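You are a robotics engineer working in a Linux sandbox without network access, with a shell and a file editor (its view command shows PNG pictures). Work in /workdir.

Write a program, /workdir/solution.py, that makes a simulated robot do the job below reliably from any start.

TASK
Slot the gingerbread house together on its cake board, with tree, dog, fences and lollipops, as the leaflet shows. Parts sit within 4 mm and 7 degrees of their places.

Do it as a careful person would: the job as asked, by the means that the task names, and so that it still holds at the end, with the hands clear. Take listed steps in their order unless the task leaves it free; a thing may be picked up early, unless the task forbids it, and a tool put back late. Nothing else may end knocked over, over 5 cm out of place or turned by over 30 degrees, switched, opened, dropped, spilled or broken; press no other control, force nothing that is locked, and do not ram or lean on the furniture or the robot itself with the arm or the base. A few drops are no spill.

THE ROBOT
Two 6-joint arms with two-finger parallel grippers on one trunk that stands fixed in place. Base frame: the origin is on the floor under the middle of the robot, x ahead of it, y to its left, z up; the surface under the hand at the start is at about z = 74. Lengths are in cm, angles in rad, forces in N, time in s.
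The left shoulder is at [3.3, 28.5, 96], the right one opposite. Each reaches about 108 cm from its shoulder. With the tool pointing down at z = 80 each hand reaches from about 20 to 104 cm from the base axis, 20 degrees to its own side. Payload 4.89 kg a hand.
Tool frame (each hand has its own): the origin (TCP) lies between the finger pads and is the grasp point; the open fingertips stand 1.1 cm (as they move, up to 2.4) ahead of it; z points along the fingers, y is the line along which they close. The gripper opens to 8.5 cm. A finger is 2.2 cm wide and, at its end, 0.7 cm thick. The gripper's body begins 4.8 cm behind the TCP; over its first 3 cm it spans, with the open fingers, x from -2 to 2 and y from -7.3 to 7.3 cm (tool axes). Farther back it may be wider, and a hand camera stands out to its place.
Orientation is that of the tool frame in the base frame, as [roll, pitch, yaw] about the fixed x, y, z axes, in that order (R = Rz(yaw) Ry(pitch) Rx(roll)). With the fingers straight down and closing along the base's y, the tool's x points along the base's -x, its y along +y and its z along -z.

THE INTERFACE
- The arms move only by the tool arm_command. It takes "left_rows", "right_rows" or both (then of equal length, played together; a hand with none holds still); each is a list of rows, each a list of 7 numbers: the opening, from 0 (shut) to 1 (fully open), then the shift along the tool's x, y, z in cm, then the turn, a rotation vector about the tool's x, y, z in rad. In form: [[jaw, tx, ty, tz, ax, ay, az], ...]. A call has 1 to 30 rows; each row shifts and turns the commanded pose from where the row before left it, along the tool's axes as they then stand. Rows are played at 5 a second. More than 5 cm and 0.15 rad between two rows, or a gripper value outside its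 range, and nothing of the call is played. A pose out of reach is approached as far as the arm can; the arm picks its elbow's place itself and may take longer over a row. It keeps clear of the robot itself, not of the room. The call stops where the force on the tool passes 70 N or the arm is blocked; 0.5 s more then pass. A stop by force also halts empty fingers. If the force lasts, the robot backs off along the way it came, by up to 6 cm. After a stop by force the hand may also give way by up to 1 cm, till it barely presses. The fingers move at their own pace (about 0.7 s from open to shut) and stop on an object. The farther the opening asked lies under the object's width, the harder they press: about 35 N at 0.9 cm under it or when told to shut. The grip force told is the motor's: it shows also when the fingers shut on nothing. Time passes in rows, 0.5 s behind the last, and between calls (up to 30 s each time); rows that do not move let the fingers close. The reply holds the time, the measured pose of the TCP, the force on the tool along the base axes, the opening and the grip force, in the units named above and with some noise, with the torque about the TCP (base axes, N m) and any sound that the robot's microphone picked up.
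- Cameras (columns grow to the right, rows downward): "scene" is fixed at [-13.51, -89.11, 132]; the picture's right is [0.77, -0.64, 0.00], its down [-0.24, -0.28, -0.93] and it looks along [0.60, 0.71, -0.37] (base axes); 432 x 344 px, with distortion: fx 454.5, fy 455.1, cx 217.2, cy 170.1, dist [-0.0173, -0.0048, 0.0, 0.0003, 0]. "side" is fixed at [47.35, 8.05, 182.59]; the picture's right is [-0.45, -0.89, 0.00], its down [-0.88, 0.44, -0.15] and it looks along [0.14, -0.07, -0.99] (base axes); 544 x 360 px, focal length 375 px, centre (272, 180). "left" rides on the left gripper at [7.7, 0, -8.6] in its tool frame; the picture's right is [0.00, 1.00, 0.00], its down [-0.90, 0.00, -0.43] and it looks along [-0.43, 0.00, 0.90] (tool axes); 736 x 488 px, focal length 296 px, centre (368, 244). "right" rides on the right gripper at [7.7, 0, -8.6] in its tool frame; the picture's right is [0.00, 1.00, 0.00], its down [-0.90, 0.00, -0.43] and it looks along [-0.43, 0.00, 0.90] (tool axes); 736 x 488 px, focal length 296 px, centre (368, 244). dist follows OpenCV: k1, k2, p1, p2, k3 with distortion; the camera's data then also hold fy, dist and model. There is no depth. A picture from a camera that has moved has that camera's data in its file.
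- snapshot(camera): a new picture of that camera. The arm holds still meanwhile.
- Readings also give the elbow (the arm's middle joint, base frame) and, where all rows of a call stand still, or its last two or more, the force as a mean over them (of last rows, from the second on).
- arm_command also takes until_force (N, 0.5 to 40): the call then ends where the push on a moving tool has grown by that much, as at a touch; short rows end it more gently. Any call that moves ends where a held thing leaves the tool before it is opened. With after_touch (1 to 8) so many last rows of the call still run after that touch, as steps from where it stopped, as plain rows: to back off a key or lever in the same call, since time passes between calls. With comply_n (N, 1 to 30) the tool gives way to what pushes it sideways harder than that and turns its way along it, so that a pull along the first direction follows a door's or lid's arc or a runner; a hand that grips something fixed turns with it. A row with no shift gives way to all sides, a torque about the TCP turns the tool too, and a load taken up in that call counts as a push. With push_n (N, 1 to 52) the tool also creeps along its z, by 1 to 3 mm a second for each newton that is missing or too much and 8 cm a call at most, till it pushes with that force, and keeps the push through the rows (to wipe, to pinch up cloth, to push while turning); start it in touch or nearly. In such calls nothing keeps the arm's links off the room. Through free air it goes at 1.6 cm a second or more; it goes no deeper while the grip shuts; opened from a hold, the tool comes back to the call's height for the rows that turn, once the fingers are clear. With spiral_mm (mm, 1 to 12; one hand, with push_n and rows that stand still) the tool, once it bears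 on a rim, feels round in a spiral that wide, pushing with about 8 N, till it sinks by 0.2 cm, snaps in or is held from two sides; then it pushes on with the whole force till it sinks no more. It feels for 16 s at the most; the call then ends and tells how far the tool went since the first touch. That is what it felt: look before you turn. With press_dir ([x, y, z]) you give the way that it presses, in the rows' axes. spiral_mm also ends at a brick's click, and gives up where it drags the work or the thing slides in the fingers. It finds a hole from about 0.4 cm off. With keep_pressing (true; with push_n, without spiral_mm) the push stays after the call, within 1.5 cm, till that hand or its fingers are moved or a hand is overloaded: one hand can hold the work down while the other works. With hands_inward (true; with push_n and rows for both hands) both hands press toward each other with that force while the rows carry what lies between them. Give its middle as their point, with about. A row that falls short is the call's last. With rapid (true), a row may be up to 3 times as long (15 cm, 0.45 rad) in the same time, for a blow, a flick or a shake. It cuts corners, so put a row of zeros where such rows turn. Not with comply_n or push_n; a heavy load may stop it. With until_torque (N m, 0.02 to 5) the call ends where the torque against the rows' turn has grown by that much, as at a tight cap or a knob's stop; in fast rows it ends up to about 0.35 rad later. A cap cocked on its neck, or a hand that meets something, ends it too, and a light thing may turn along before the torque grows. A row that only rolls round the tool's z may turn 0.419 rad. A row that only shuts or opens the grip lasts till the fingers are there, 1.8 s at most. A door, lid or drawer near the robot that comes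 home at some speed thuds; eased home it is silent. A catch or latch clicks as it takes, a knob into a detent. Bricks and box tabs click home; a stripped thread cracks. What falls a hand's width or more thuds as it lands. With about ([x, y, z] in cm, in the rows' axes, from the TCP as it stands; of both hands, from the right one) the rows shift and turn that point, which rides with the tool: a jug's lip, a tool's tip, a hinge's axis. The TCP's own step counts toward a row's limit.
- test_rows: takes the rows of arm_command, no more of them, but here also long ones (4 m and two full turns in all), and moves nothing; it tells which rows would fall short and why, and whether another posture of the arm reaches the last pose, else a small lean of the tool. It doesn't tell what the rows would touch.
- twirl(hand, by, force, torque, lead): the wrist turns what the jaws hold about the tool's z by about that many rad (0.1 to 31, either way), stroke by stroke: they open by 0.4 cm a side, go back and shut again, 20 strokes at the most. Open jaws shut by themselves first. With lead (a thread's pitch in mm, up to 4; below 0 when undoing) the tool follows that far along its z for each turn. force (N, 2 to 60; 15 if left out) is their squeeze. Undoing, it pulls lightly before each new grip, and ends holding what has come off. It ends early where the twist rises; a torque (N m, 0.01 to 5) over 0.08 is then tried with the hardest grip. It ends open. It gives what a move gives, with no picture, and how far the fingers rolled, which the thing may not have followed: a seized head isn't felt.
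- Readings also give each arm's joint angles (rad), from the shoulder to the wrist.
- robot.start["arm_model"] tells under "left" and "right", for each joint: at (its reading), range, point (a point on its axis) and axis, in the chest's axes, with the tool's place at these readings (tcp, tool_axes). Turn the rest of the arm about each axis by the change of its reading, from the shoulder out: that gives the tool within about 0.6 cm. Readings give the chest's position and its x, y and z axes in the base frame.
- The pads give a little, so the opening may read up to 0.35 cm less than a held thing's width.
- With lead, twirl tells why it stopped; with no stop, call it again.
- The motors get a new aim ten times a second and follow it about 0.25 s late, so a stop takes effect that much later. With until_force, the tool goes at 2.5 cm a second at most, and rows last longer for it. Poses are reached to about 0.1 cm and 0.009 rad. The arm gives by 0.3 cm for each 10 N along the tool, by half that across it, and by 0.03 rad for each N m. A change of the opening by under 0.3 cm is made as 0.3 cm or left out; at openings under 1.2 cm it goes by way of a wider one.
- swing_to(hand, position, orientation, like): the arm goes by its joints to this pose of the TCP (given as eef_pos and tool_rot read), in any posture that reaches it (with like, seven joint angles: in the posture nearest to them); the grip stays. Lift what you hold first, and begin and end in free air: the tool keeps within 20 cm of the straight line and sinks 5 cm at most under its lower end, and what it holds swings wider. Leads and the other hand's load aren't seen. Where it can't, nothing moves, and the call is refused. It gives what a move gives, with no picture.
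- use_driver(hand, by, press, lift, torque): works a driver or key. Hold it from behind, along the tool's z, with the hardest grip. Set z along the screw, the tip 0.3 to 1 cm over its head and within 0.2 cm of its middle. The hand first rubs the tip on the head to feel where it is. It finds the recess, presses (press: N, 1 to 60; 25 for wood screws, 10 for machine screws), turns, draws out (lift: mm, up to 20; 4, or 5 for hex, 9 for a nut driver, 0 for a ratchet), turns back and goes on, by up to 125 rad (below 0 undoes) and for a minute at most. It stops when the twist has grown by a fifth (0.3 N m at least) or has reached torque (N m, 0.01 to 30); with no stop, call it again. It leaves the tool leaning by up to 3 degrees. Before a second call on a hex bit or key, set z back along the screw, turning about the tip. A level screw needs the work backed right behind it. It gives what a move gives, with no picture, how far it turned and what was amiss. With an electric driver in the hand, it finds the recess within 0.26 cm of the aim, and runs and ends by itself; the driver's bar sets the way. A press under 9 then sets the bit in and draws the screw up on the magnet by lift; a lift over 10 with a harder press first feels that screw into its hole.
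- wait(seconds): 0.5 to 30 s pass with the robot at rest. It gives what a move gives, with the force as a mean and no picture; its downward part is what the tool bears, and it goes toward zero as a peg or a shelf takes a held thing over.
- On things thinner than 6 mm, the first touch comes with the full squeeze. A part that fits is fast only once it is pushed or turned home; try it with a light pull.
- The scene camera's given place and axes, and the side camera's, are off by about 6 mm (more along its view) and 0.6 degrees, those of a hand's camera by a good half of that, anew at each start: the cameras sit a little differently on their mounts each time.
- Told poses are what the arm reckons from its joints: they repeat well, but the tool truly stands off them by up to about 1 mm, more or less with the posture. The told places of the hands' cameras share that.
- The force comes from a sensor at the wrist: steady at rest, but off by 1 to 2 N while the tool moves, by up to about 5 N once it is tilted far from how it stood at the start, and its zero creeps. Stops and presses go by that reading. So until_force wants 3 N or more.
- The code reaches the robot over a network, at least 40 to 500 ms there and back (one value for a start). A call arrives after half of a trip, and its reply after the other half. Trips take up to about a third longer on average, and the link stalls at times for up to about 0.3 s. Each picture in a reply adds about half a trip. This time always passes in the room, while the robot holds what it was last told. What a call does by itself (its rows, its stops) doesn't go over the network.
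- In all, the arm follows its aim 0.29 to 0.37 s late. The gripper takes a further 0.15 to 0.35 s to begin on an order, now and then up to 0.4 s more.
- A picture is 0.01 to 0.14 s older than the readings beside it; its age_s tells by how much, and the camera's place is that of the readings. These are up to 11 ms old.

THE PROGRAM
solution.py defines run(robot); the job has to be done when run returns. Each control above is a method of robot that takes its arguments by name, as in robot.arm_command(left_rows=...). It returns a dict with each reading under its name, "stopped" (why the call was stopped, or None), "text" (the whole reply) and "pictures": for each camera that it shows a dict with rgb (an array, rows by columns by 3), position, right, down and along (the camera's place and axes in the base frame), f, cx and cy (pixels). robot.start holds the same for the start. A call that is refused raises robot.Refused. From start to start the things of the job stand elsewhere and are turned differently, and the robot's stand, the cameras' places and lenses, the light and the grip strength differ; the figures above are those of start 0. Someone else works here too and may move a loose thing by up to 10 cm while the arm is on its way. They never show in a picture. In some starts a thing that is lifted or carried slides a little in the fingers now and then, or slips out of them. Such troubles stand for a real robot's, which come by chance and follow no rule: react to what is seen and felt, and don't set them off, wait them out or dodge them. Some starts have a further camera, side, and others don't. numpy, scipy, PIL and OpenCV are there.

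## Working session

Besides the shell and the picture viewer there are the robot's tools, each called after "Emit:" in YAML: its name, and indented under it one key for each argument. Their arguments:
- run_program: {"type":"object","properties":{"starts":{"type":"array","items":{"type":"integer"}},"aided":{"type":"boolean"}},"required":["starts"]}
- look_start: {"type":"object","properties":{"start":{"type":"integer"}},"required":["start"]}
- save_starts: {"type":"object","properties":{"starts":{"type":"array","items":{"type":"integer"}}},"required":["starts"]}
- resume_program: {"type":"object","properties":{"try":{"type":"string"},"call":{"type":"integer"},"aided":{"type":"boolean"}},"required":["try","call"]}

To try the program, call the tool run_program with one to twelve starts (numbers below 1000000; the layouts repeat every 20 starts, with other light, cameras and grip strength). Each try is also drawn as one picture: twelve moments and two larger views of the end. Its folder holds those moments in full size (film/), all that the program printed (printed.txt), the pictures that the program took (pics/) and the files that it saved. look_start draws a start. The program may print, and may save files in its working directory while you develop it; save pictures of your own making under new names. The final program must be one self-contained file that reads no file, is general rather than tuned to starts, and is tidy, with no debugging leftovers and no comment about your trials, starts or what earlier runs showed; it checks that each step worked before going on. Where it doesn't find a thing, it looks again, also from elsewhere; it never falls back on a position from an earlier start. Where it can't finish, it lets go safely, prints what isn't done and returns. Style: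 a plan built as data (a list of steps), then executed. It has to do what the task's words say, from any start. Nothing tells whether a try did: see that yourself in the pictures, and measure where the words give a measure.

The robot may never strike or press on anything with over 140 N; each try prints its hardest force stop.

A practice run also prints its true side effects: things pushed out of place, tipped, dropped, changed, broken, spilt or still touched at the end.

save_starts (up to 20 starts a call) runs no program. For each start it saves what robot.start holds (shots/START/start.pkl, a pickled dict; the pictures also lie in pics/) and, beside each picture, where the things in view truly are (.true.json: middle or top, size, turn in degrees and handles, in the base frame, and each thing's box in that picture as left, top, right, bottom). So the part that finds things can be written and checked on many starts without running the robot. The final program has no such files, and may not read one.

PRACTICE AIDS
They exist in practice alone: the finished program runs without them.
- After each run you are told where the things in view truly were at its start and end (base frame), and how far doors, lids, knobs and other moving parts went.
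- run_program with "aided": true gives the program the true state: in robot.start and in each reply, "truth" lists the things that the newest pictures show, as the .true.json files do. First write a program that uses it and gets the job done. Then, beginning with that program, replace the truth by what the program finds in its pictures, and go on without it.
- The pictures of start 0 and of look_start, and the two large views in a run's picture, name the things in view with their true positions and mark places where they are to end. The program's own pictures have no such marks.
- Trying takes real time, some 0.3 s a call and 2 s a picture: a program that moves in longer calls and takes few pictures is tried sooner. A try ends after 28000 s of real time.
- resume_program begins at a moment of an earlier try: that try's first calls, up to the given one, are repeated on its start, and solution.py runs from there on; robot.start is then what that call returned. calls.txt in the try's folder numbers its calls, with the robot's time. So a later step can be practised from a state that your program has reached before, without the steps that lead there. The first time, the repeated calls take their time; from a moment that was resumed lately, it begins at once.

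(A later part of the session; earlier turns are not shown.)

```bash
cd /workdir; cat src/h_builder.py src/i_plan.py
```

```text
# --------------------------------------------------------------- building

ATTEMPTS = 12
TOUCH = 1.6
STRIDE = 0.3
STIFFNESS = 19.0
USUAL_STRENGTH = 33.0
SAFE_UNDER = 0.08
LEAST_BITE = 0.22
MOST_CREEP = 0.8
TOLERANCE = (0.33, 5.5 * DEG)
ACROSS = [(0, y) for y in (0, 0.05, -0.05, 0.1, -0.1, 0.025, -0.025, 0.15, -0.15, 0.075, -0.075)]
AROUND = [(0, 0)] + [(r * np.cos(a), r * np.sin(a)) for r in (0.12, 0.25) for a in np.arange(5) * 0.8 * np.pi + 5 * r]


class Builder:
    """Carries out the steps of a plan and checks each."""

    def __init__(self, robot, plan):
        self.plan = plan
        self.rig = Rig(robot)
        self.scene = Scene(self.rig)
        self.planner = Planner(self.scene)
        self.doubts = self.unseen = 0
        self.strength = {}

    def undone(self):
        return [step for step in self.plan if not any(part.step is step for part in self.scene.parts)]

    def build(self):
        self.strength = {hand: self.rig.full_grip(hand) for hand in HANDS}
        self.scene.survey()
        for _ in range(3):
            for step in self.undone():
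                self.carry_out(step)
            self.inspect()
            if not self.undone():
                break

    def carry_out(self, step):
        for _ in range(ATTEMPTS):
            try:
                part = self.part_for(step)
                if part.hand is None:
                    self.pick_up(part, step)
                self.deliver(part, step)
                if part.step:
                    return self.check(part)
            except Trouble as trouble:
                print(f"{step.part}: {trouble}")
                self.recover(trouble)
        raise Trouble(f"the {step.part} can't be set in")

    def part_for(self, step):
        """Of two parts that are alike, the one that leaves the easier work in all."""
        free = [part for part in self.scene.parts if part.name == step.part and part.step is None]
        steps = [step] + [later for later in self.undone() if later.part == step.part and later is not step]

        def cost(parts):
            return sum(min(self.planner.chain(*pair)[0], 50) if self.scene.knows(pair[0]) else 50
                       for pair in zip(parts, steps))

        free = [part for part in free if part.hand] or free
        return free[0] if len(free) == 1 else min(itertools.permutations(free), key=cost)[0]

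    @contextlib.contextmanager
    def trying(self, stance):
        """If what is done at a stance fails, others are preferred from then on."""
        try:
            yield
        except Trouble:
            self.planner.failures.append(stance)
            raise

    # gripping

    def holds(self, part):
        """Whether a part is in the fingers: by their force or, where that is too small to tell, by sight."""
        rig, hand = self.rig, part.hand
        return rig.grip_force(hand) > 1.5 or not rig.slipped[hand] and self.scene.shows(rig.view(hand), part)

    def pinch(self, hand, pinch, opening):
        """Closes the fingers lightly.  They don't stop at just the same width each time, so a slack grip is made anew.

        Where they feel nothing they are ordered further, but not so far under their reading that they squeeze hard.
        """
        rig = self.rig
        idle, order = min(rig.grip_force(hand), 0.6), pinch.width - pinch.under
        wanted = pinch.force * min(self.strength[hand] / USUAL_STRENGTH, 1)
        for attempt in range(16):
            closed = rig.set_opening(hand, order)
            force = rig.grip_force(hand) - idle
            if closed and force > max(wanted * 0.94 ** attempt, 0.8):
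                return True
            if force < 0.5 and attempt:
                order = np.clip(rig.opening(hand) - SAFE_UNDER, order - 0.04, order)
            rig.set_opening(hand, opening)
        return False

    def grasp(self, hand, part, grip, goal, opening):
        """Feels its way to a grip from just behind it and closes the fingers; backs off again if that goes wrong."""
        rig, start = self.rig, self.rig.aim[hand]
        if not rig.line(hand, goal @ shift(0, 0, -0.4), 0.5, rest=4, until_force=4):
            rig.line(hand, start, 1.0)
            raise Trouble(f"the {hand} hand met something on its way to the {part.name}")
        zero = rig.force(hand)
        rig.line(hand, goal, 0.2, rest=5)
        push = (zero - rig.force(hand)) @ goal[:3, 2]
        if push > 1:
            rig.line(hand, goal @ shift(0, 0, -min(0.1 + push / STIFFNESS, 0.4)), 0.2, rest=3)
        if not self.pinch(hand, grip.pinch, opening):
            self.let_go(hand, opening)
            raise Trouble(f"the {hand} hand didn't get hold of the {part.name}")

    def let_go(self, hand, opening):
        rig = self.rig
        rig.set_opening(hand, opening)
        rig.line(hand, rig.aim[hand] @ BACK, 0.8)

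    def pick_up(self, part, step):
        rig, scene = self.rig, self.scene
        scene.locate(part)
        _, chain = self.planner.course(part, step)
        if chain is None:
            self.draw_clear(part)
            raise Trouble(f"no grip had room to take the {part.name} to its seat")
        stance, hand, grip = chain[0], chain[0].hand, chain[0].grip
        with self.trying(stance):
            rig.make_way(hand, [stance.tool, shift(stance.lift) @ stance.tool], stance.opening)
            rig.travel(hand, stance.tool @ BACK, stance.opening)
            view = rig.view(hand)
            if scene.has_moved([view], part):
                raise Trouble(f"the {part.name} isn't where it was")
            self.grasp(hand, part, grip, scene.sighted(view, part) @ grip.tool, stance.opening)
            part.take(hand, grip)
            if not rig.line(hand, shift(stance.lift) @ rig.aim[hand], 0.6, rest=2) or not self.holds(part):
                raise Trouble(f"the {part.name} didn't come up")

    def draw_clear(self, part):
        """Puts the shut fingers on a part that lies too close to something and draws it away from there."""
        rig = self.rig
        for hand, tool, way in itertools.islice(self.planner.drags(part), 1):
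            rig.make_way(hand, [tool, shift(way) @ tool], 0)
            rig.travel(hand, tool @ BACK, 0.1)
            rig.line(hand, tool @ shift(0, 0, -0.3), 0.5, rest=4, until_force=4)
            rig.play(hand, [], rest=6, push_n=4)
            rig.line(hand, shift(way) @ rig.aim[hand], 0.25, push_n=4)
            rig.line(hand, rig.aim[hand] @ BACK, 0.8)
            part.pose, part.packed = shift(way) @ part.pose, False

    def hand_over(self, part, giver, taker):
        rig = self.rig
        rig.travel(giver.hand, self.planner.meeting(part, giver, taker) @ giver.grip.tool)
        self.gauge(part, 2)
        if grips_clash(part.grip, taker.grip) == np.inf:
            raise Trouble(f"the {part.name} has slid in the fingers")
        rig.travel(taker.hand, rig.where(part) @ taker.grip.tool @ BACK, taker.grip.opening)
        place = self.scene.sighted(rig.view(taker.hand), part)
        self.grasp(taker.hand, part, taker.grip, place @ taker.grip.tool, taker.grip.opening)
        given = part.grip
        part.take(taker.hand, taker.grip)
        self.let_go(giver.hand, given.opening)
        rig.park(giver.hand)
        if not self.holds(part):
            raise Trouble(f"the {part.name} was lost between the hands")

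    # setting down and setting in

    def deliver(self, part, step):
        """Takes a held part to its seat, by way of the other hand if need be, or puts it down for another grip."""
        for _ in range(6):
            goal, chain = self.planner.course(part, step)
            if chain is None:
                return self.put_down(part)
            if chain[0].hand != chain[1].hand:
                self.hand_over(part, *chain[:2])
                continue
            with self.trying(chain[1]):
                if self.lay_down(part, chain[1]) if len(chain) == 4 else self.set_in(part, goal, chain[1]):
                    return
        raise Trouble(f"the {part.name} doesn't stay still in the fingers")

    def gauge(self, part, count):
        """Measures how a part sits in the fingers, by its hand's own picture and so many of the other hand."""
        self.scene.gauge(self.scene.looks_at(part, count) + [self.rig.view(part.hand)], part)

    def lay_down(self, part, stance):
        """Lays a held part on the table.  Returns False if it sits otherwise in the fingers than was thought."""
        rig, hand = self.rig, part.hand
        rig.travel(hand, shift(stance.lift) @ stance.tool)
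        self.gauge(part, 2)
        if not is_near(part.grip.tool, stance.grip.tool, 1, 10 * DEG):
            return False
        rig.make_way(hand, [stance.tool, stance.tool @ BACK], stance.opening)
        rig.line(hand, shift(0.15 * Z) @ stance.place @ part.grip.tool, 0.4, rest=2, until_force=3)
        part.leave(stance.place)
        self.let_go(hand, stance.opening)
        return True

    def set_in(self, part, step, stance):
        """Sets a held part in its seat.  Returns False if it sits otherwise in the fingers than was thought."""
        rig, scene, hand = self.rig, self.scene, part.hand
        holder, way = self.planner.holder(step), self.planner.way_in(step)
        seat = inverse(holder.pose) @ stance.place
        if part.kind.slight:
            rig.travel(hand, self.planner.showplace(part, stance))
            self.gauge(part, 3)
            part.grip = replace(part.grip, firm=part.bite() > LEAST_BITE)
            stances = self.planner.stances([part.grip], [stance.place], stance.lift, [hand])
            if not stances or not part.grip.firm or self.planner.crowding(part, stances[0]) == np.inf:
                return False
            stance = stances[0]
        rig.travel(hand, shift(stance.lift) @ stance.tool, ways=[way])
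        views = scene.looks_at(part, 2, also=carry(stance.place, part.solid.middle * (1, 1, 0))) + [rig.view(hand)]
        if scene.has_moved(views, holder, 0.8):
            raise Moved(holder)
        if not part.kind.slight:
            scene.gauge(views, part)
        scene.line_up(views, part, holder)
        goal = holder.pose @ seat @ part.grip.tool
        if not is_near(goal, stance.tool, 0.5, 4 * DEG):
            return False
        rig.make_way(hand, [goal, goal @ BACK], stance.opening)
        try:
            if part.kind.slight:
                self.plant(part, step, goal)
            else:
                self.lower(part, step, goal)
                self.confirm(part, holder.pose @ seat)
        except Trouble:
            rise = step.entry + 1 - (rig.aim[hand] - goal)[:3, 3] @ way
            rig.make_way(hand, [shift(rise * way) @ rig.aim[hand]], stance.opening)
            rig.line(hand, shift(rise * way) @ rig.aim[hand], 0.5, rest=2)
            raise
        rig.make_way(hand, [goal @ BACK], stance.opening)
        part.leave(holder.pose @ seat)
        part.step, part.packed = None if step.stopover else step, holder is part.rack
        self.let_go(hand, stance.opening)
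        return True

    def confirm(self, part, seat):
        """Looks whether a part has gone home or has only slid in the fingers.

        After two such doubts in a row it is let go all the same, for it shows better then.
        """
        corners = part.solid.outline if part.kind is not STICK_KIND else np.array([5 * Y, -5 * Y])
        self.doubts, grip = self.doubts + 1, part.grip
        for count in (1, 3):
            part.take(part.hand, grip)
            with contextlib.suppress(Trouble):
                self.gauge(part, count)
                off = np.linalg.norm(carry(self.rig.where(part), corners) - carry(seat, corners), axis=1).max()
                if off < 0.9 or self.doubts > 2:
                    self.doubts = 0
                    return
        raise Trouble(f"the {part.name} hasn't gone home")

    def lower(self, part, step, goal):
        """Lowers a part into its seat in short strides, and where it meets something tries a little to the side.

        The grip is so light that a part would slide in it before a moving hand felt the push; so the hand feels at rest.
        """
        rig, hand, way = self.rig, part.hand, self.planner.way_in(step)
        foot = carry(part.pose, part.solid.skin[part.solid.skin[:, 2] < 1])
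        sideways = (goal @ part.pose)[:3, :2]
        level, zero = step.entry + 0.15, None
        for offset in ACROSS if step.entry < 2 and not part.kind.loose else AROUND:
            order = rig.home_in(hand, shift(level * way + sideways @ offset) @ goal, way, foot)
            zero, top = rig.force(hand) if zero is None else zero, level
            for _ in range(int(level / STRIDE) + 8):
                rig.line(hand, shift((level - STRIDE - top) * way) @ order, 0.2, rest=4)
                push = rig.force(hand) - zero
                aside = push - push @ way * way
                if np.linalg.norm(aside) > max(TOUCH, 0.6 * push @ way):
                    order = shift(0.06 * unit(aside)) @ order
                elif push @ way > TOUCH or (level := level - STRIDE) < -0.2:
                    break
            if level < STRIDE + 0.05:
                return
            level += 0.1 * (level < step.entry)
        raise Trouble(f"the {part.name} doesn't go in")

    def plant(self, part, step, goal):
        """Lowers a slight part into its hole.  It would slide in the fingers almost unfelt, so it is watched as well.

        The more often it has missed the hole, the wider the aim is scattered.
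        """
        rig, hand, way = self.rig, part.hand, self.planner.way_in(step)
        scatter = self.scene.random.normal(size=3) * (1, 1, 0) * 0.025 * min(part.misses, 3)
        top = step.entry + 0.15
        order = rig.home_in(hand, shift(top * way + scatter) @ goal, way, part.pose[None, :3, 3])
        zero, first = rig.force(hand), rig.view(hand)
        for level in (step.entry - 0.25, step.entry - 0.55, 0.35):
            rig.line(hand, shift((level - top) * way) @ order, 0.2, rest=4)
            if (rig.force(hand) - zero) @ way > TOUCH or creep(first, rig.view(hand), part) > MOST_CREEP:
                part.misses += 1
                raise Trouble(f"the {part.name} has missed its hole")
        rig.line(hand, shift(-top * way) @ order, 0.2, rest=4)

    # checking

    def is_seated(self, views, part):
        """Whether the views show a part in its seat; None if they show too little of it."""
        match, place = self.scene.trial(views, part, 0.3)
        distance, (_, angle) = np.linalg.norm(carry(place, part.solid.middle) - part.middle), gap(place, part.pose)
        if match.expected < 25:
            return None
        return match.share > 0.45 and distance < TOLERANCE[0] and angle < TOLERANCE[1]

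    def check(self, part, views=()):
        """Looks at a part that should be in its seat, from up to four sides; if it isn't, its step counts as undone."""
        views = list(views)
        for count in (2, 3, 4):
            while len(views) < count and (view := self.scene.look_at(part, earlier=views)):
                views.append(view)
            self.scene.adjust(views, self.scene.board, 0.2)
            if self.is_seated(views, part):
                return
        part.step = None
        raise Trouble(f"the {part.name} isn't in its seat")

    def inspect(self):
        """Checks the finished work once more."""
        views = self.scene.looks_at(self.scene.board, 4)
        self.scene.adjust(views, self.scene.board, 0.2)
        for part in self.scene.riders(self.scene.board):
            if not self.is_seated(views, part):
                try:
                    self.check(part)
                except Trouble as trouble:
                    print(trouble)

    # mishaps

    def recover(self, trouble):
        """Takes note of what has left the fingers or been moved, and puts down what can't be made out in them."""
        rig = self.rig
        self.unseen = (self.unseen + 1) * isinstance(trouble, Unseen)
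        for part in self.scene.parts:
            if part.hand:
                rig.play(part.hand, [], rest=4)
                if not self.holds(part):
                    print(f"the {part.name} has left the fingers")
                    part.leave(rig.where(part))
                    self.scene.forget(part)
                elif self.unseen > 1:
                    self.put_down(part)
        if isinstance(trouble, Moved):
            with contextlib.suppress(Trouble):
                self.scene.hunt(trouble.body)

    def put_down(self, part):
        """Lowers a held part to a bare spot of the table and lets go of it there."""
        rig, hand = self.rig, part.hand
        for point, _ in self.planner.open_spots(part, 12):
            with contextlib.suppress(Trouble):
                rig.travel(hand, shift(point + 16 * Z) @ DOWN)
                break
        rig.line(hand, shift((TABLE - rig.tool(hand)[2, 3]) * Z) @ rig.aim[hand], 0.5, until_force=4)
        grip = part.grip
        part.leave(rig.where(part))
        self.let_go(hand, grip.opening)

    def finish(self):
        """Lets go of anything still held and takes the hands clear."""
        for part in self.scene.parts:
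            with contextlib.suppress(Trouble):
                if part.hand and self.scene.knows(part.rack):
                    self.deliver(part, Step(part.name, part.slot, RACK_DEPTH, stopover=part.rack))
            if part.hand:
                self.put_down(part)
        for hand in HANDS + HANDS[:1]:
            self.rig.park(hand)


# --------------------------------------------------------------- the plan

def standing(x, y, depth=SLOT_DEPTH, yaw=0):
    return shift(x, y, -depth) @ turn(yaw * DEG * Z)


def roof_step(side):
    seat = shift(HOUSE_X + side * 3.61, HOUSE_Y, 10.675 - SLOT_DEPTH) @ turn(side * PITCH * Y)
    return Step("roof panel", seat, 1.3, tuple(seat[:3, 2]))


HOUSE_Y = (FRONT_Y + BACK_Y) / 2
PLAN = [
    Step("door gable", standing(HOUSE_X, FRONT_Y), SLOT_DEPTH),
    Step("window gable", standing(HOUSE_X, BACK_Y), SLOT_DEPTH),
    Step("wall", standing(HOUSE_X + 5.6, HOUSE_Y, 0, 90), 8.3),
    Step("wall", standing(HOUSE_X - 5.6, HOUSE_Y, 0, 90), 8.3),
    roof_step(1),
    roof_step(-1),
    Step("peppermint stick", shift(HOUSE_X, HOUSE_Y, 14.11 - SLOT_DEPTH), 0.8),
    Step("forked tree half", standing(-10.5, 5.2), SLOT_DEPTH),
    Step("pointed tree half", standing(-10.5, 5.2, 0, 90), 7.0),
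    Step("dog", standing(-7.5, -2.2), SLOT_DEPTH),
    Step("fence", standing(-5.0, -8.2), SLOT_DEPTH),
    Step("fence", standing(-11.8, -8.2), SLOT_DEPTH),
    Step("red lollipop", standing(*BOARD_HOLES[0]), SLOT_DEPTH),
    Step("yellow lollipop", standing(*BOARD_HOLES[1]), SLOT_DEPTH),
]


def run(robot):
    builder = Builder(robot, PLAN)
    try:
        builder.build()
    except (Trouble, robot.Refused) as trouble:
        print(f"Stopping: {trouble}")
    builder.finish()
    undone = [step.part for step in builder.undone()]
    print("Not done: " + ", ".join(undone) if undone else "The gingerbread house is finished.")
```

```bash
cd /workdir; cat src/g_planner.py src/e_kit.py
```

```text
# ----------------------------------------------------- choosing the grips

HAND_OVER_COST = 5.0
RELAY_COST = 2.0
LIFT = 2.5 * Z
DRAG = 3.0


@dataclass(eq=False)
class Step:
    """A part, its seat on the board, and how far from there and which way it first touches.

    A seat that serves only as a stopover names what it is in.
    """
    part: str
    seat: np.ndarray
    entry: float
    way: tuple = (0, 0, 1)
    stopover: Body = None


@dataclass(eq=False)
class Stance:
    """A hand on a part.  If the part rests at a place, `lift` takes it clear of there."""
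    hand: str
    grip: Grip
    cost: float = 0.0
    place: np.ndarray = None
    lift: np.ndarray = None
    crowding: float = None
    opening: float = None

    @property
    def tool(self):
        return self.place @ self.grip.tool


def tightness(room, least):
    """What it costs to work with so little room."""
    return np.inf if room < least else 4 * max(0.6 - room, 0)


def hand_overs(chain):
    return [(a, b) for a, b in zip(chain, chain[1:]) if a.hand != b.hand and len(chain) < 4]


class Planner:
    """Chooses the hands and grips that take a part from where it is to its seat."""

    def __init__(self, scene):
        self.scene, self.rig = scene, scene.rig
        self.failures = []

    def stances(self, grips, places, lift, hands=HANDS):
        """The stances within reach, cheapest first.  Those like one that has failed cost more."""
        options = []
        for grip, place in itertools.product(grips, places):
            tool = place @ grip.tool
            for hand in hands if tool[2, 2] < -0.3 else ():
                strain = self.rig.arms[hand].strain(tool, tool @ BACK, shift(lift) @ tool)
                if strain < np.inf:
                    strain += sum(1.5 for failed in self.failures
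                                  if failed.hand == hand and is_near(failed.tool, tool, 3, 0.3))
                    options.append(Stance(hand, grip, grip.cost + strain + 3 * (1 + tool[2, 2]), place, lift))
        return sorted(options, key=lambda stance: stance.cost)

    def crowding(self, part, stance):
        """What it costs that the hand has little room at a stance, on its way there and with the part lifted."""
        if stance.place is not None and stance.crowding is None:
            grip, tool, options = stance.grip, stance.tool, []
            for opening, cost in ((grip.opening, 0), (grip.pinch.width + 0.6, 1.0)):
                sweep = [(between(tool, tool @ BACK, share), opening) for share in (0, 0.4, 1)]
                sweep += [(shift(share * stance.lift) @ tool, grip.pinch.width) for share in (0, 0.4, 1)]
                room = 0.6
                for place, width in sweep:
                    room = min(room, self.rig.hand_room(place, gripper(width), (), [part], 0.6)) if room > 0 else room
                fits = room > 0 and clearance(gripper(opening), grip.tool, part.solid, np.eye(4), 0.3) > 0.05
                options.append((cost + tightness(room, 0.04) if fits else np.inf, opening))
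                if options[0][0] < 1 or room < -0.35:
                    break
            stance.crowding, stance.opening = min(options)
            if stance.crowding < np.inf and not self.rig.has_room(stance.hand, tool):
                stance.crowding = np.inf
        return stance.crowding or 0.0

    def way_out(self, part):
        """The least lift that takes a part at rest clear of what is around it."""
        up = part.pose[:3, 2] if part.pose[2, 2] > 0.75 and part.kind is not STICK_KIND else Z
        for height in (2.5, 4, 6, 9):
            lifted = shift(height * up) @ part.pose
            if all(clearance(part.solid, lifted, body.solid, body.pose, 0.6) > 0.5
                   for body in self.rig.bodies if body.hand is None and body is not part):
                return height * up
        return 4 * up

    def holder(self, step):
        return step.stopover or self.scene.board

    def way_in(self, step):
        return self.holder(step).pose[:3, :3] @ step.way

    def stopovers(self, part, step):
        """Seats in which a part can stand until it is taken up in another grip."""
        if part.hand is None and part.pose[2, 2] > 0.95:
            return []
        if part.kind.slight:
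            return [replace(step, seat=step.seat @ turn(yaw * DEG * Z), stopover=self.scene.board) for yaw in (90, 50, -50)]
        return [Step(part.name, part.slot, RACK_DEPTH, stopover=part.rack)] if self.scene.knows(part.rack) else []

    def course(self, part, step):
        """The step, or a stopover on the way to it, and the stances for that.  A slight part is seldom handed over."""
        fallback = step, None
        for goal in [step] + self.stopovers(part, step):
            _, chain = self.chain(part, goal)
            if chain and not (part.kind.slight and hand_overs(chain)):
                return goal, chain
            if chain and not fallback[1]:
                fallback = goal, chain
        return fallback

    def chain(self, part, step):
        """The cost and the stances of the best way from where a part is to its seat.

        Of two or three stances, the part is handed over where the hand changes.
        Of four, it is laid on the table at the second and taken up at the third.
        """
        grips = part.kind.grips
        if part.hand:
            starts, grips = [Stance(part.hand, part.grip)], [part.grip] + grips
        else:
            starts = self.stances(grips, [part.pose], self.way_out(part))
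        seats = [self.holder(step).pose @ step.seat @ twist for twist in part.kind.alike]
        ends = self.stances([grip for grip in grips if grip.firm], seats, (step.entry + 1) * self.way_in(step))
        chains = [(a, b) for a in starts for b in ends if a.hand == b.hand and a.grip is b.grip]
        best = self.cheapest(part, chains, (np.inf, None))
        if best[0] > HAND_OVER_COST + min((a.cost for a in starts), default=0) + min((b.cost for b in ends), default=0):
            ends = [b for b in ends if b.grip is not part.grip]
            if part.kind.loose:
                best = self.cheapest(part, self.relays(part, starts, ends), best)
            if best[1] is None or not part.kind.loose:
                ends = self.roomy(part, ends, 40)
                starts = self.roomy(part, starts, 3200 // max(len(ends), 1))
                best = self.cheapest(part, [(a, b) for a in starts for b in ends if a.hand != b.hand], best)
            if best[1] is None:
                middles = [grip for grip in part.kind.grips if grip.firm][::len(part.kind.grips) // 100 + 1]
                best = self.cheapest(part, [(a, Stance(other(a.hand), grip, grip.cost), b) for a in starts[:8]
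                                            for b in ends[:8] if a.hand == b.hand for grip in middles], best)
        return best

    def roomy(self, part, stances, count):
        """The cheapest stances that have room, so many for each hand."""
        chosen = []
        for stance in stances:
            if sum(s.hand == stance.hand for s in chosen) < count and self.crowding(part, stance) < np.inf:
                chosen.append(stance)
        return chosen

    def cheapest(self, part, chains, best):
        def least_cost(chain):
            return (sum(stance.cost for stance in chain) + HAND_OVER_COST * len(hand_overs(chain))
                    + RELAY_COST * (len(chain) == 4))

        for chain in sorted(chains, key=least_cost):
            cost = least_cost(chain)
            if cost >= best[0]:
                break
            for stance in chain:
                cost += self.crowding(part, stance) if cost < best[0] else 0
            for a, b in hand_overs(chain):
                cost += grips_clash(a.grip, b.grip) if cost < best[0] else 0
            if cost < best[0] and all(self.meeting(part, a, b) is not None for a, b in hand_overs(chain)):
                best = cost, chain
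        return best

    def relays(self, part, starts, ends):
        """Chains that lay the part on a bare spot of the table and take it up again in another grip."""
        def few(stances, up):
            bottom = (part.solid.outline @ up).min()
            return self.roomy(part, [s for s in stances if s.grip.tool[:3, 2] @ up < -0.3 and
                                     (carry(s.grip.tool, gripper(s.grip.pinch.width).skin) @ up).min() > bottom], 10)

        def legs(stances, place):
            pairs = [(a, b) for a in stances for b in self.stances([a.grip], [place], LIFT, [a.hand])]
            return sorted(pairs, key=lambda pair: pair[0].cost + (pair[0].crowding or 0) + pair[1].cost)[:3]

        spots, chains = self.open_spots(part, 8), []
        for up in sorted(part.kind.lying, key=lambda up: -up @ self.rig.where(part)[2, :3])[:2]:
            firsts, lasts = few(starts, up), few(ends, up)
            for (point, risk), yaw in itertools.product(spots, YAWS[::3]):
                lying = yaw @ inverse(axes(X if abs(up[1]) > 0.5 else Y, up))
                place = arranged(part.solid, lying[None], point * (1, 1, 0))[0]
                takes = legs(lasts, place)
                if takes and self.rig.hand_room(shift(LIFT) @ place, part.solid, (), [part], 1.6) > 1.5:
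                    chains += [(a, replace(down, cost=down.cost + risk), taken, b)
                               for a, down in legs(firsts, place) for b, taken in takes]
        return chains

    def meeting(self, part, giver, taker):
        """A pose of the part at which one hand can take it from the other, low over bare table if it may be."""
        rig, grips = self.rig, {giver.hand: giver.grip, taker.hand: taker.grip}
        left, right = (grips[hand].tool for hand in HANDS)
        middle = axes(right[:3, 2] - left[:3, 2], -(left + right)[:3, 2], (left + right)[:3, 3] / 2)
        options = []
        for (point, risk), height, yaw, lean in itertools.product(self.open_spots(part, 12), (10, 15, 21, 27),
                                                                  (0, 25, -25), (0, -25)):
            place = shift(point + height * Z) @ turn(yaw * DEG * Z) @ turn(lean * DEG * Y) @ inverse(middle)
            strains = [rig.arms[hand].strain(place @ grip.tool, place @ grip.tool @ BACK) for hand, grip in grips.items()]
            options.append((risk + 0.1 * height + sum(strains), place))
        for cost, place in sorted(options, key=lambda option: option[0])[:60]:
            if cost == np.inf:
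                break
            postures = {hand: rig.arms[hand].posture(place @ grip.tool) for hand, grip in grips.items()}
            if rig.links_room("left", postures["left"], postures["right"])[0] > ROOM and all(
                    rig.arm_room(hand, postures[hand]) > 2
                    and rig.hand_room(place @ grip.tool, gripper(grip.opening), [(part.solid, inverse(grip.tool))],
                                      [part], ROOM + 0.5) > ROOM + 0.4 for hand, grip in grips.items()):
                return place
        return None

    def drags(self, part):
        """Ways to draw a lying part into the open, best first: the hand, its pose on top of the part and the shift.

        A part that has come to rest on its edge is drawn across it, so that it falls flat.
        """
        rig, fingers = self.rig, gripper(0)
        heights = carry(part.pose, part.solid.outline)[:, 2]
        if np.ptp(heights) > 4 or heights.min() > TABLE + BOARD_TOP + 1:
            return

        def room(way):
            return min(clearance(part.solid, shift(way + 0.3 * Z) @ part.pose, body.solid, body.pose)
                       for body in rig.bodies if body.hand is None and body is not part)

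        ways = [DRAG * heading(angle) for angle in range(0, 360, 20)]
        ways = [way for way in ways if room(way / 3) > min(room(0 * way), 1) - 0.1 and self.scene.inland(part.middle + way) > 5]
        ways.sort(key=lambda way: 0.1 * np.linalg.norm((part.middle + way)[:2] - (52, 0))
                  - room(way) - 0.3 * abs(way @ part.pose[:3, 1]))
        tops = [carry(part.pose, prism.filling.mean(0)) for prism in part.solid.shown]
        for top, way, (ahead, lean), yaw in itertools.product(tops, ways[:6], ((0, 0), (0.6, 0), (0.6, 20)), YAWS[::3]):
            tool = shift(top + 8 * Z + ahead * unit(way)) @ turn(lean * DEG * unit(np.cross(Z, way))) @ yaw @ DOWN
            tool = shift(-(carry(tool, fingertip(0) * Z) - tool[:3, 3]) * (1, 1, 0)) @ tool
            for _ in range(6):
                tool = shift(-clearance(fingers, tool, part.solid, part.pose) * Z) @ tool
            sweep = [shift(share * way - 0.2 * Z) @ tool for share in (0, 0.5, 1)] + [tool @ BACK]
            if all(rig.hand_room(place, fingers, (), [part], 0.3) > 0.12 for place in sweep):
                for hand in sorted(HANDS, key=lambda hand: rig.arms[hand].strain(*sweep)):
                    if rig.arms[hand].strain(*sweep) < 1.5 and rig.has_room(hand, tool):
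                        yield hand, tool, way

    def showplace(self, part, stance):
        """A pose of the hand, leaning as at the stance, that holds a part over bare table for the other hand to see."""
        rig, options = self.rig, []
        for (point, risk), height, yaw in itertools.product(self.open_spots(part, 12), (11, 16, 22), range(-90, 91, 30)):
            tool = shift(point + height * Z) @ turn(yaw * DEG * Z) @ pose(stance.tool[:3, :3])
            cost = risk + 0.1 * height + abs(yaw) / 90 + abs(point[1]) / 20 + rig.arms[stance.hand].strain(tool)
            if cost < np.inf:
                options.append((cost, tool))
        for _, tool in sorted(options, key=lambda option: option[0]):
            if (rig.hand_room(tool, gripper(stance.opening), rig.load(stance.hand), (), ROOM + 0.5) > ROOM + 0.4
                    and rig.has_room(stance.hand, tool)):
                return tool
        return shift(stance.lift) @ stance.tool

    def open_spots(self, part, count):
        """Points of the table, well apart, each with a measure of how near it is to other things or to the edge."""
        points = np.array([(x, y, TABLE) for x in range(36, 91, 3) for y in range(-45, 46, 3)], float)
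        room = np.min([body.solid.distance(carry(inverse(body.pose), points + 0.5 * Z), 12).clip(0, 12)
                       for body in self.rig.bodies if body.hand is None and body is not part], 0)
        risks = 0.2 * (12 - room) + 0.4 * np.array([max(10 - self.scene.inland(point), 0) for point in points])
        spots = []
        for k in np.argsort(risks + 0.03 * np.linalg.norm(points[:, :2] - (52, 0), axis=1)):
            if len(spots) < count and all(np.linalg.norm(points[k] - point) > 7 for point, _ in spots):
                spots.append((points[k], risks[k]))
        return spots


@functools.lru_cache(None)
def grips_clash(first, second):
    """What it costs to have one hand at each of two grips of a part."""
    if not -0.8 < first.tool[:3, 2] @ second.tool[:3, 2] < 0.6:
        return np.inf
    return tightness(min(clearance(gripper(first.opening), first.tool @ a, gripper(second.opening), second.tool @ b, 0.7)
                         for a, b in ((np.eye(4), np.eye(4)), (BACK, np.eye(4)), (np.eye(4), BACK))), 0.25)


# ---------------------------------------------------- the parts and grips

HALF_TURN = turn(np.pi * Z)
BACK = shift(0, 0, -4.5)


@dataclass
class Pinch:
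    """A width between the pads, how far under it the fingers are ordered and the force that this should give.

    The parts are soft and keep a dent, so the fingers are never told to shut on them.
    The pads touch in a "face", along a "line" that runs with the part's y, or at a "point",
    and they squash the part to a share of its size.
    """
    width: float
    under: float
    force: float
    touch: str
    squash: float = 1.0


FACES = Pinch(THICK, 0.08, 3.6, "face")
KNOB = Pinch(2.0, 0.18, 3.4, "point", 0.96)
ROD = Pinch(1.4, 0.11, 2.2, "line", 0.98)
RIM = Pinch(3.0, 0.112, 2.0, "line", 0.99)


@dataclass(eq=False)
class Grip:
    """A way to hold a part: the tool's pose in the part's frame.  A firm grip will do to set the part in."""
    tool: np.ndarray
    pinch: Pinch
    cost: float
    firm: bool

    @property
    def opening(self):
        return min(self.pinch.width + 1.2, FULL_OPENING)

    def play(self):
        """The doubt of the held part's pose: it can slide along the pads and turn between them."""
        frame = self.tool @ shift(0, 0, 1.3)
        if self.pinch.touch == "line":
            frame = axes(frame[:3, 1], Y, frame[:3, 3])
        rocking, rolling = {"face": (0.01, 0.01), "line": (0.015, 0.1), "point": (0.1, 0.1)}[self.pinch.touch]
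        return doubt((0.4, 0.04, 0.4, rocking, 0.12, rolling), frame)


def leaning(tilts):
    """Each tilt to either side, with the hand camera on either side."""
    return itertools.product(sorted({*tilts, *np.negative(tilts)}), (np.eye(4), HALF_TURN))


def pad_grips(centre, approach, cost, tilts=(0, 12, 19, 26, 38), closing=Y, pinch=FACES):
    """Grips with the ends of the pads round this centre."""
    back = shift(0, 0, 1.05 - fingertip(pinch.width))
    return [Grip(axes(closing, approach, centre) @ turn(tilt * DEG * Y) @ back @ flip,
                 pinch, cost + (tilt / 30) ** 2, True) for tilt, flip in leaning(tilts)]


def tip_grips(deepest, approach, closing, pinch, cost, tilts=(0, 15, 30), firm=True, easy_tilt=25):
    """Grips with the fingertips on a low thing; however they lean, they go no deeper than this point."""
    grips = []
    for tilt, flip in leaning(tilts):
        inset = 0.5 - abs(tilt) / 200
        grips.append(Grip(axes(closing, approach, deepest) @ shift(0, 0, -inset * np.sin(abs(tilt) * DEG))
                          @ turn(tilt * DEG * Y) @ shift((1.1 - inset) * np.sign(tilt), 0, -fingertip(pinch.width))
                          @ flip, pinch, cost + (tilt / easy_tilt) ** 2, firm))
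    return grips


def edge_grips(x, z, angle, width, cost=0.0):
    """Grips across two edges of a plate that lies on either face."""
    closing, pinch = np.cos(angle * DEG) * X + np.sin(angle * DEG) * Z, Pinch(width, 0.1, 2.0, "line")
    return [grip for side in (1, -1)
            for grip in tip_grips((x, side * 0.22, z), side * Y, closing, pinch, 1.5 + cost, (0, 15), False)]


def plate_grips(*spots):
    """Grips from the top at the first spot (x, z), and at a cost at the others and their mirror images."""
    (x, z), *others = spots
    return pad_grips((x, 0, z), -Z, 0) + [grip for x, z in others for side in (1, -1)
                                           for grip in pad_grips((side * x, 0, z), -Z, 0.7)]


def side_grips(x, z):
    return [grip for side in (1, -1) for grip in pad_grips((side * x, 0, z), -side * X, 2.5, (0, 25))]


def heading(angle):
    return np.cos(angle * DEG) * X + np.sin(angle * DEG) * Y


@dataclass(eq=False)
class Kind:
    """A shape of part: its grips, the turns that leave it the same and the axes that may be up when it lies.

    A loose part comes lying on the table.  `twists` are turns of it that pictures hardly tell apart.
    A slight part bears only a very light grip and shows badly against the board.
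    """
    solid: Solid
    grips: list
    alike: tuple = (np.eye(4), HALF_TURN)
    lying: tuple = (Y, -Y)
    twists: tuple = (np.eye(4),)
    loose: bool = False
    slight: bool = False


GABLE_KIND = Kind(GABLE, plate_grips((0, 10.95), (2.0, 9.6)) + side_grips(5.6, 3.5)
                  + edge_grips(4.22, 11.55, -35, 1.2) + edge_grips(-4.22, 11.55, 35, 1.2))
WALL_KIND = Kind(WALL, plate_grips((0, 5.55), (0.7, 5.55), (1.8, 5.55), (3.8, 5.6)) + side_grips(4.4, 5.0)
                 + edge_grips(0, 3.5, 90, 7.0) + edge_grips(2.1, 3.5, 90, 7.0, 0.5) + edge_grips(-2.1, 3.5, 90, 7.0, 0.5))
FORKED_KIND = Kind(FORKED_HALF, plate_grips((0, 5.45), (1.2, 4.0)) + side_grips(1.7, 2.6) + edge_grips(0, 1.2, 0, 6.4))
POINTED_KIND = Kind(POINTED_HALF, plate_grips((0, 8.2), (1.8, 4.0)) + side_grips(1.9, 2.0) + edge_grips(0, 0.4, 0, 6.4))
DOG_KIND = Kind(DOG, plate_grips((-0.3, 3.5), (1.3, 3.6)) + side_grips(1.5, 3.4) + edge_grips(0, 0.9, 0, 5.6)
                + edge_grips(0.45, 2.2, 90, 4.4, 0.5), alike=(np.eye(4),))
FENCE_KIND = Kind(FENCE, plate_grips((0, 2.95), (1.6, 3.0)) + side_grips(1.7, 2.8) + edge_grips(0, 1.4, 0, 5.6)
                  + edge_grips(0, 2.25, 90, 4.5, 0.5))
ROOF_KIND = Kind(ROOF, [grip for angle in range(0, 180, 30) for grip in tip_grips(
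    (0, 0, THICK + 0.2), -Z, heading(90 + angle), KNOB, 0.8 * abs(np.cos(angle * DEG)), (0, 15, 30, 45))]
    + [grip for x, y in ((3.2, 0), (-3.2, 0), (0, 5.6), (0, -5.6))
       for grip in pad_grips((x, y, THICK / 2), -unit(np.array([x, y, 0])), 4.0, (0, 30), Z)],
    lying=(Z,), loose=True)
ROLLS = [turn(angle * DEG * Y) for angle in range(0, 360, 30)]
STICK_KIND = Kind(STICK, [grip for y in (0, 2, -2, 3.8, -3.8) for roll in ROLLS
                          for grip in tip_grips(y * Y + 0.42 * roll[:3, 2], roll[:3, 2], roll[:3, 0], ROD, abs(y) / 4)],
                  alike=tuple(flip @ roll for flip in (np.eye(4), HALF_TURN) for roll in ROLLS),
                  lying=tuple(roll[:3, 2] for roll in ROLLS), loose=True)


def lollipop_kind(tone):
    """A lollipop is held across its head, and the hand leans so that it can set upright what it took lying.

    One that lies close against something is taken almost along its stem, with the pads set aside to miss that.
    """
    head, grips = LOLLIPOP_HEAD * Z, []
    for angle in (0, 20, -20, 40, -40):
        across, _, up = turn(angle * DEG * Y)[:3, :3].T
        grips += pad_grips(head + 0.2 * up, -up, abs(angle) / 40, (0, 20, 40), across, RIM)
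        for side in (Y, -Y):
            grips += tip_grips(head + 0.37 * side, side, across, RIM, abs(angle) / 40, (0, 25, 36, 45, 54), True, 60)
    for (angle, aside), sense, side in itertools.product(((54, 0.55), (61, 0.72), (68, 0.88)), (1, -1), (Y, -Y)):
        across, _, up = turn(sense * angle * DEG * Y)[:3, :3].T
        grips += tip_grips(head + 0.37 * side + aside * up, side, across, RIM, 3 * aside, (0,), False)
    twists = tuple(turn(angle * DEG * Z) for angle in (0, 30, -30, 90))
    return Kind(lollipop(tone), grips, twists=twists, loose=True, slight=True)


@dataclass(eq=False)
class Part(Body):
    """A part of the kit: packed in a rack or loose at first, then in a grip, at last in its seat on the board."""
    kind: Kind = None
    rack: Body = None
    slot: np.ndarray = None
    packed: bool = False
    grip: Grip = None
    step: "Step" = None
    misses: int = 0

    def take(self, hand, grip):
        self.hand, self.grip, self.packed = hand, grip, False
        self.pose, self.squash = inverse(grip.tool), grip.pinch.squash

    def bite(self):
        """How far within the pads' edges a lollipop's head is held."""
        x, _, z = carry(self.pose, LOLLIPOP_HEAD * Z + np.outer(np.linspace(-0.3, 0.3, 5), Y)).T
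        return np.minimum(1.1 - np.abs(x), fingertip(self.grip.pinch.width) - z).max()

    def leave(self, place):
        self.hand, self.grip, self.pose, self.squash = None, None, place, 1.0


def new_kit():
    """The two racks and all the parts, as the kit comes packed."""
    house, garden = Body(HOUSE_RACK, None, "house rack"), Body(GARDEN_RACK, None, "garden rack")
    contents = [("door gable", GABLE_KIND, house, 0, 2.5), ("window gable", GABLE_KIND, house, 0, 7.5),
                ("wall", WALL_KIND, house, 0, -2.5), ("wall", WALL_KIND, house, 0, -7.5),
                ("forked tree half", FORKED_KIND, garden, -3.9, 4), ("pointed tree half", POINTED_KIND, garden, 3.9, 4),
                ("dog", DOG_KIND, garden, 0, 0), ("fence", FENCE_KIND, garden, -3.9, -4),
                ("fence", FENCE_KIND, garden, 3.9, -4)]
    loose = [("roof panel", ROOF_KIND), ("roof panel", ROOF_KIND), ("red lollipop", lollipop_kind("red")),
             ("yellow lollipop", lollipop_kind("yellow")), ("peppermint stick", STICK_KIND)]
    return [garden, house], (
        [Part(kind.solid, None, name, None, kind, rack, shift(x, y, -RACK_DEPTH), True)
         for name, kind, rack, x, y in contents]
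        + [Part(kind.solid, None, name, None, kind) for name, kind in loose])
```

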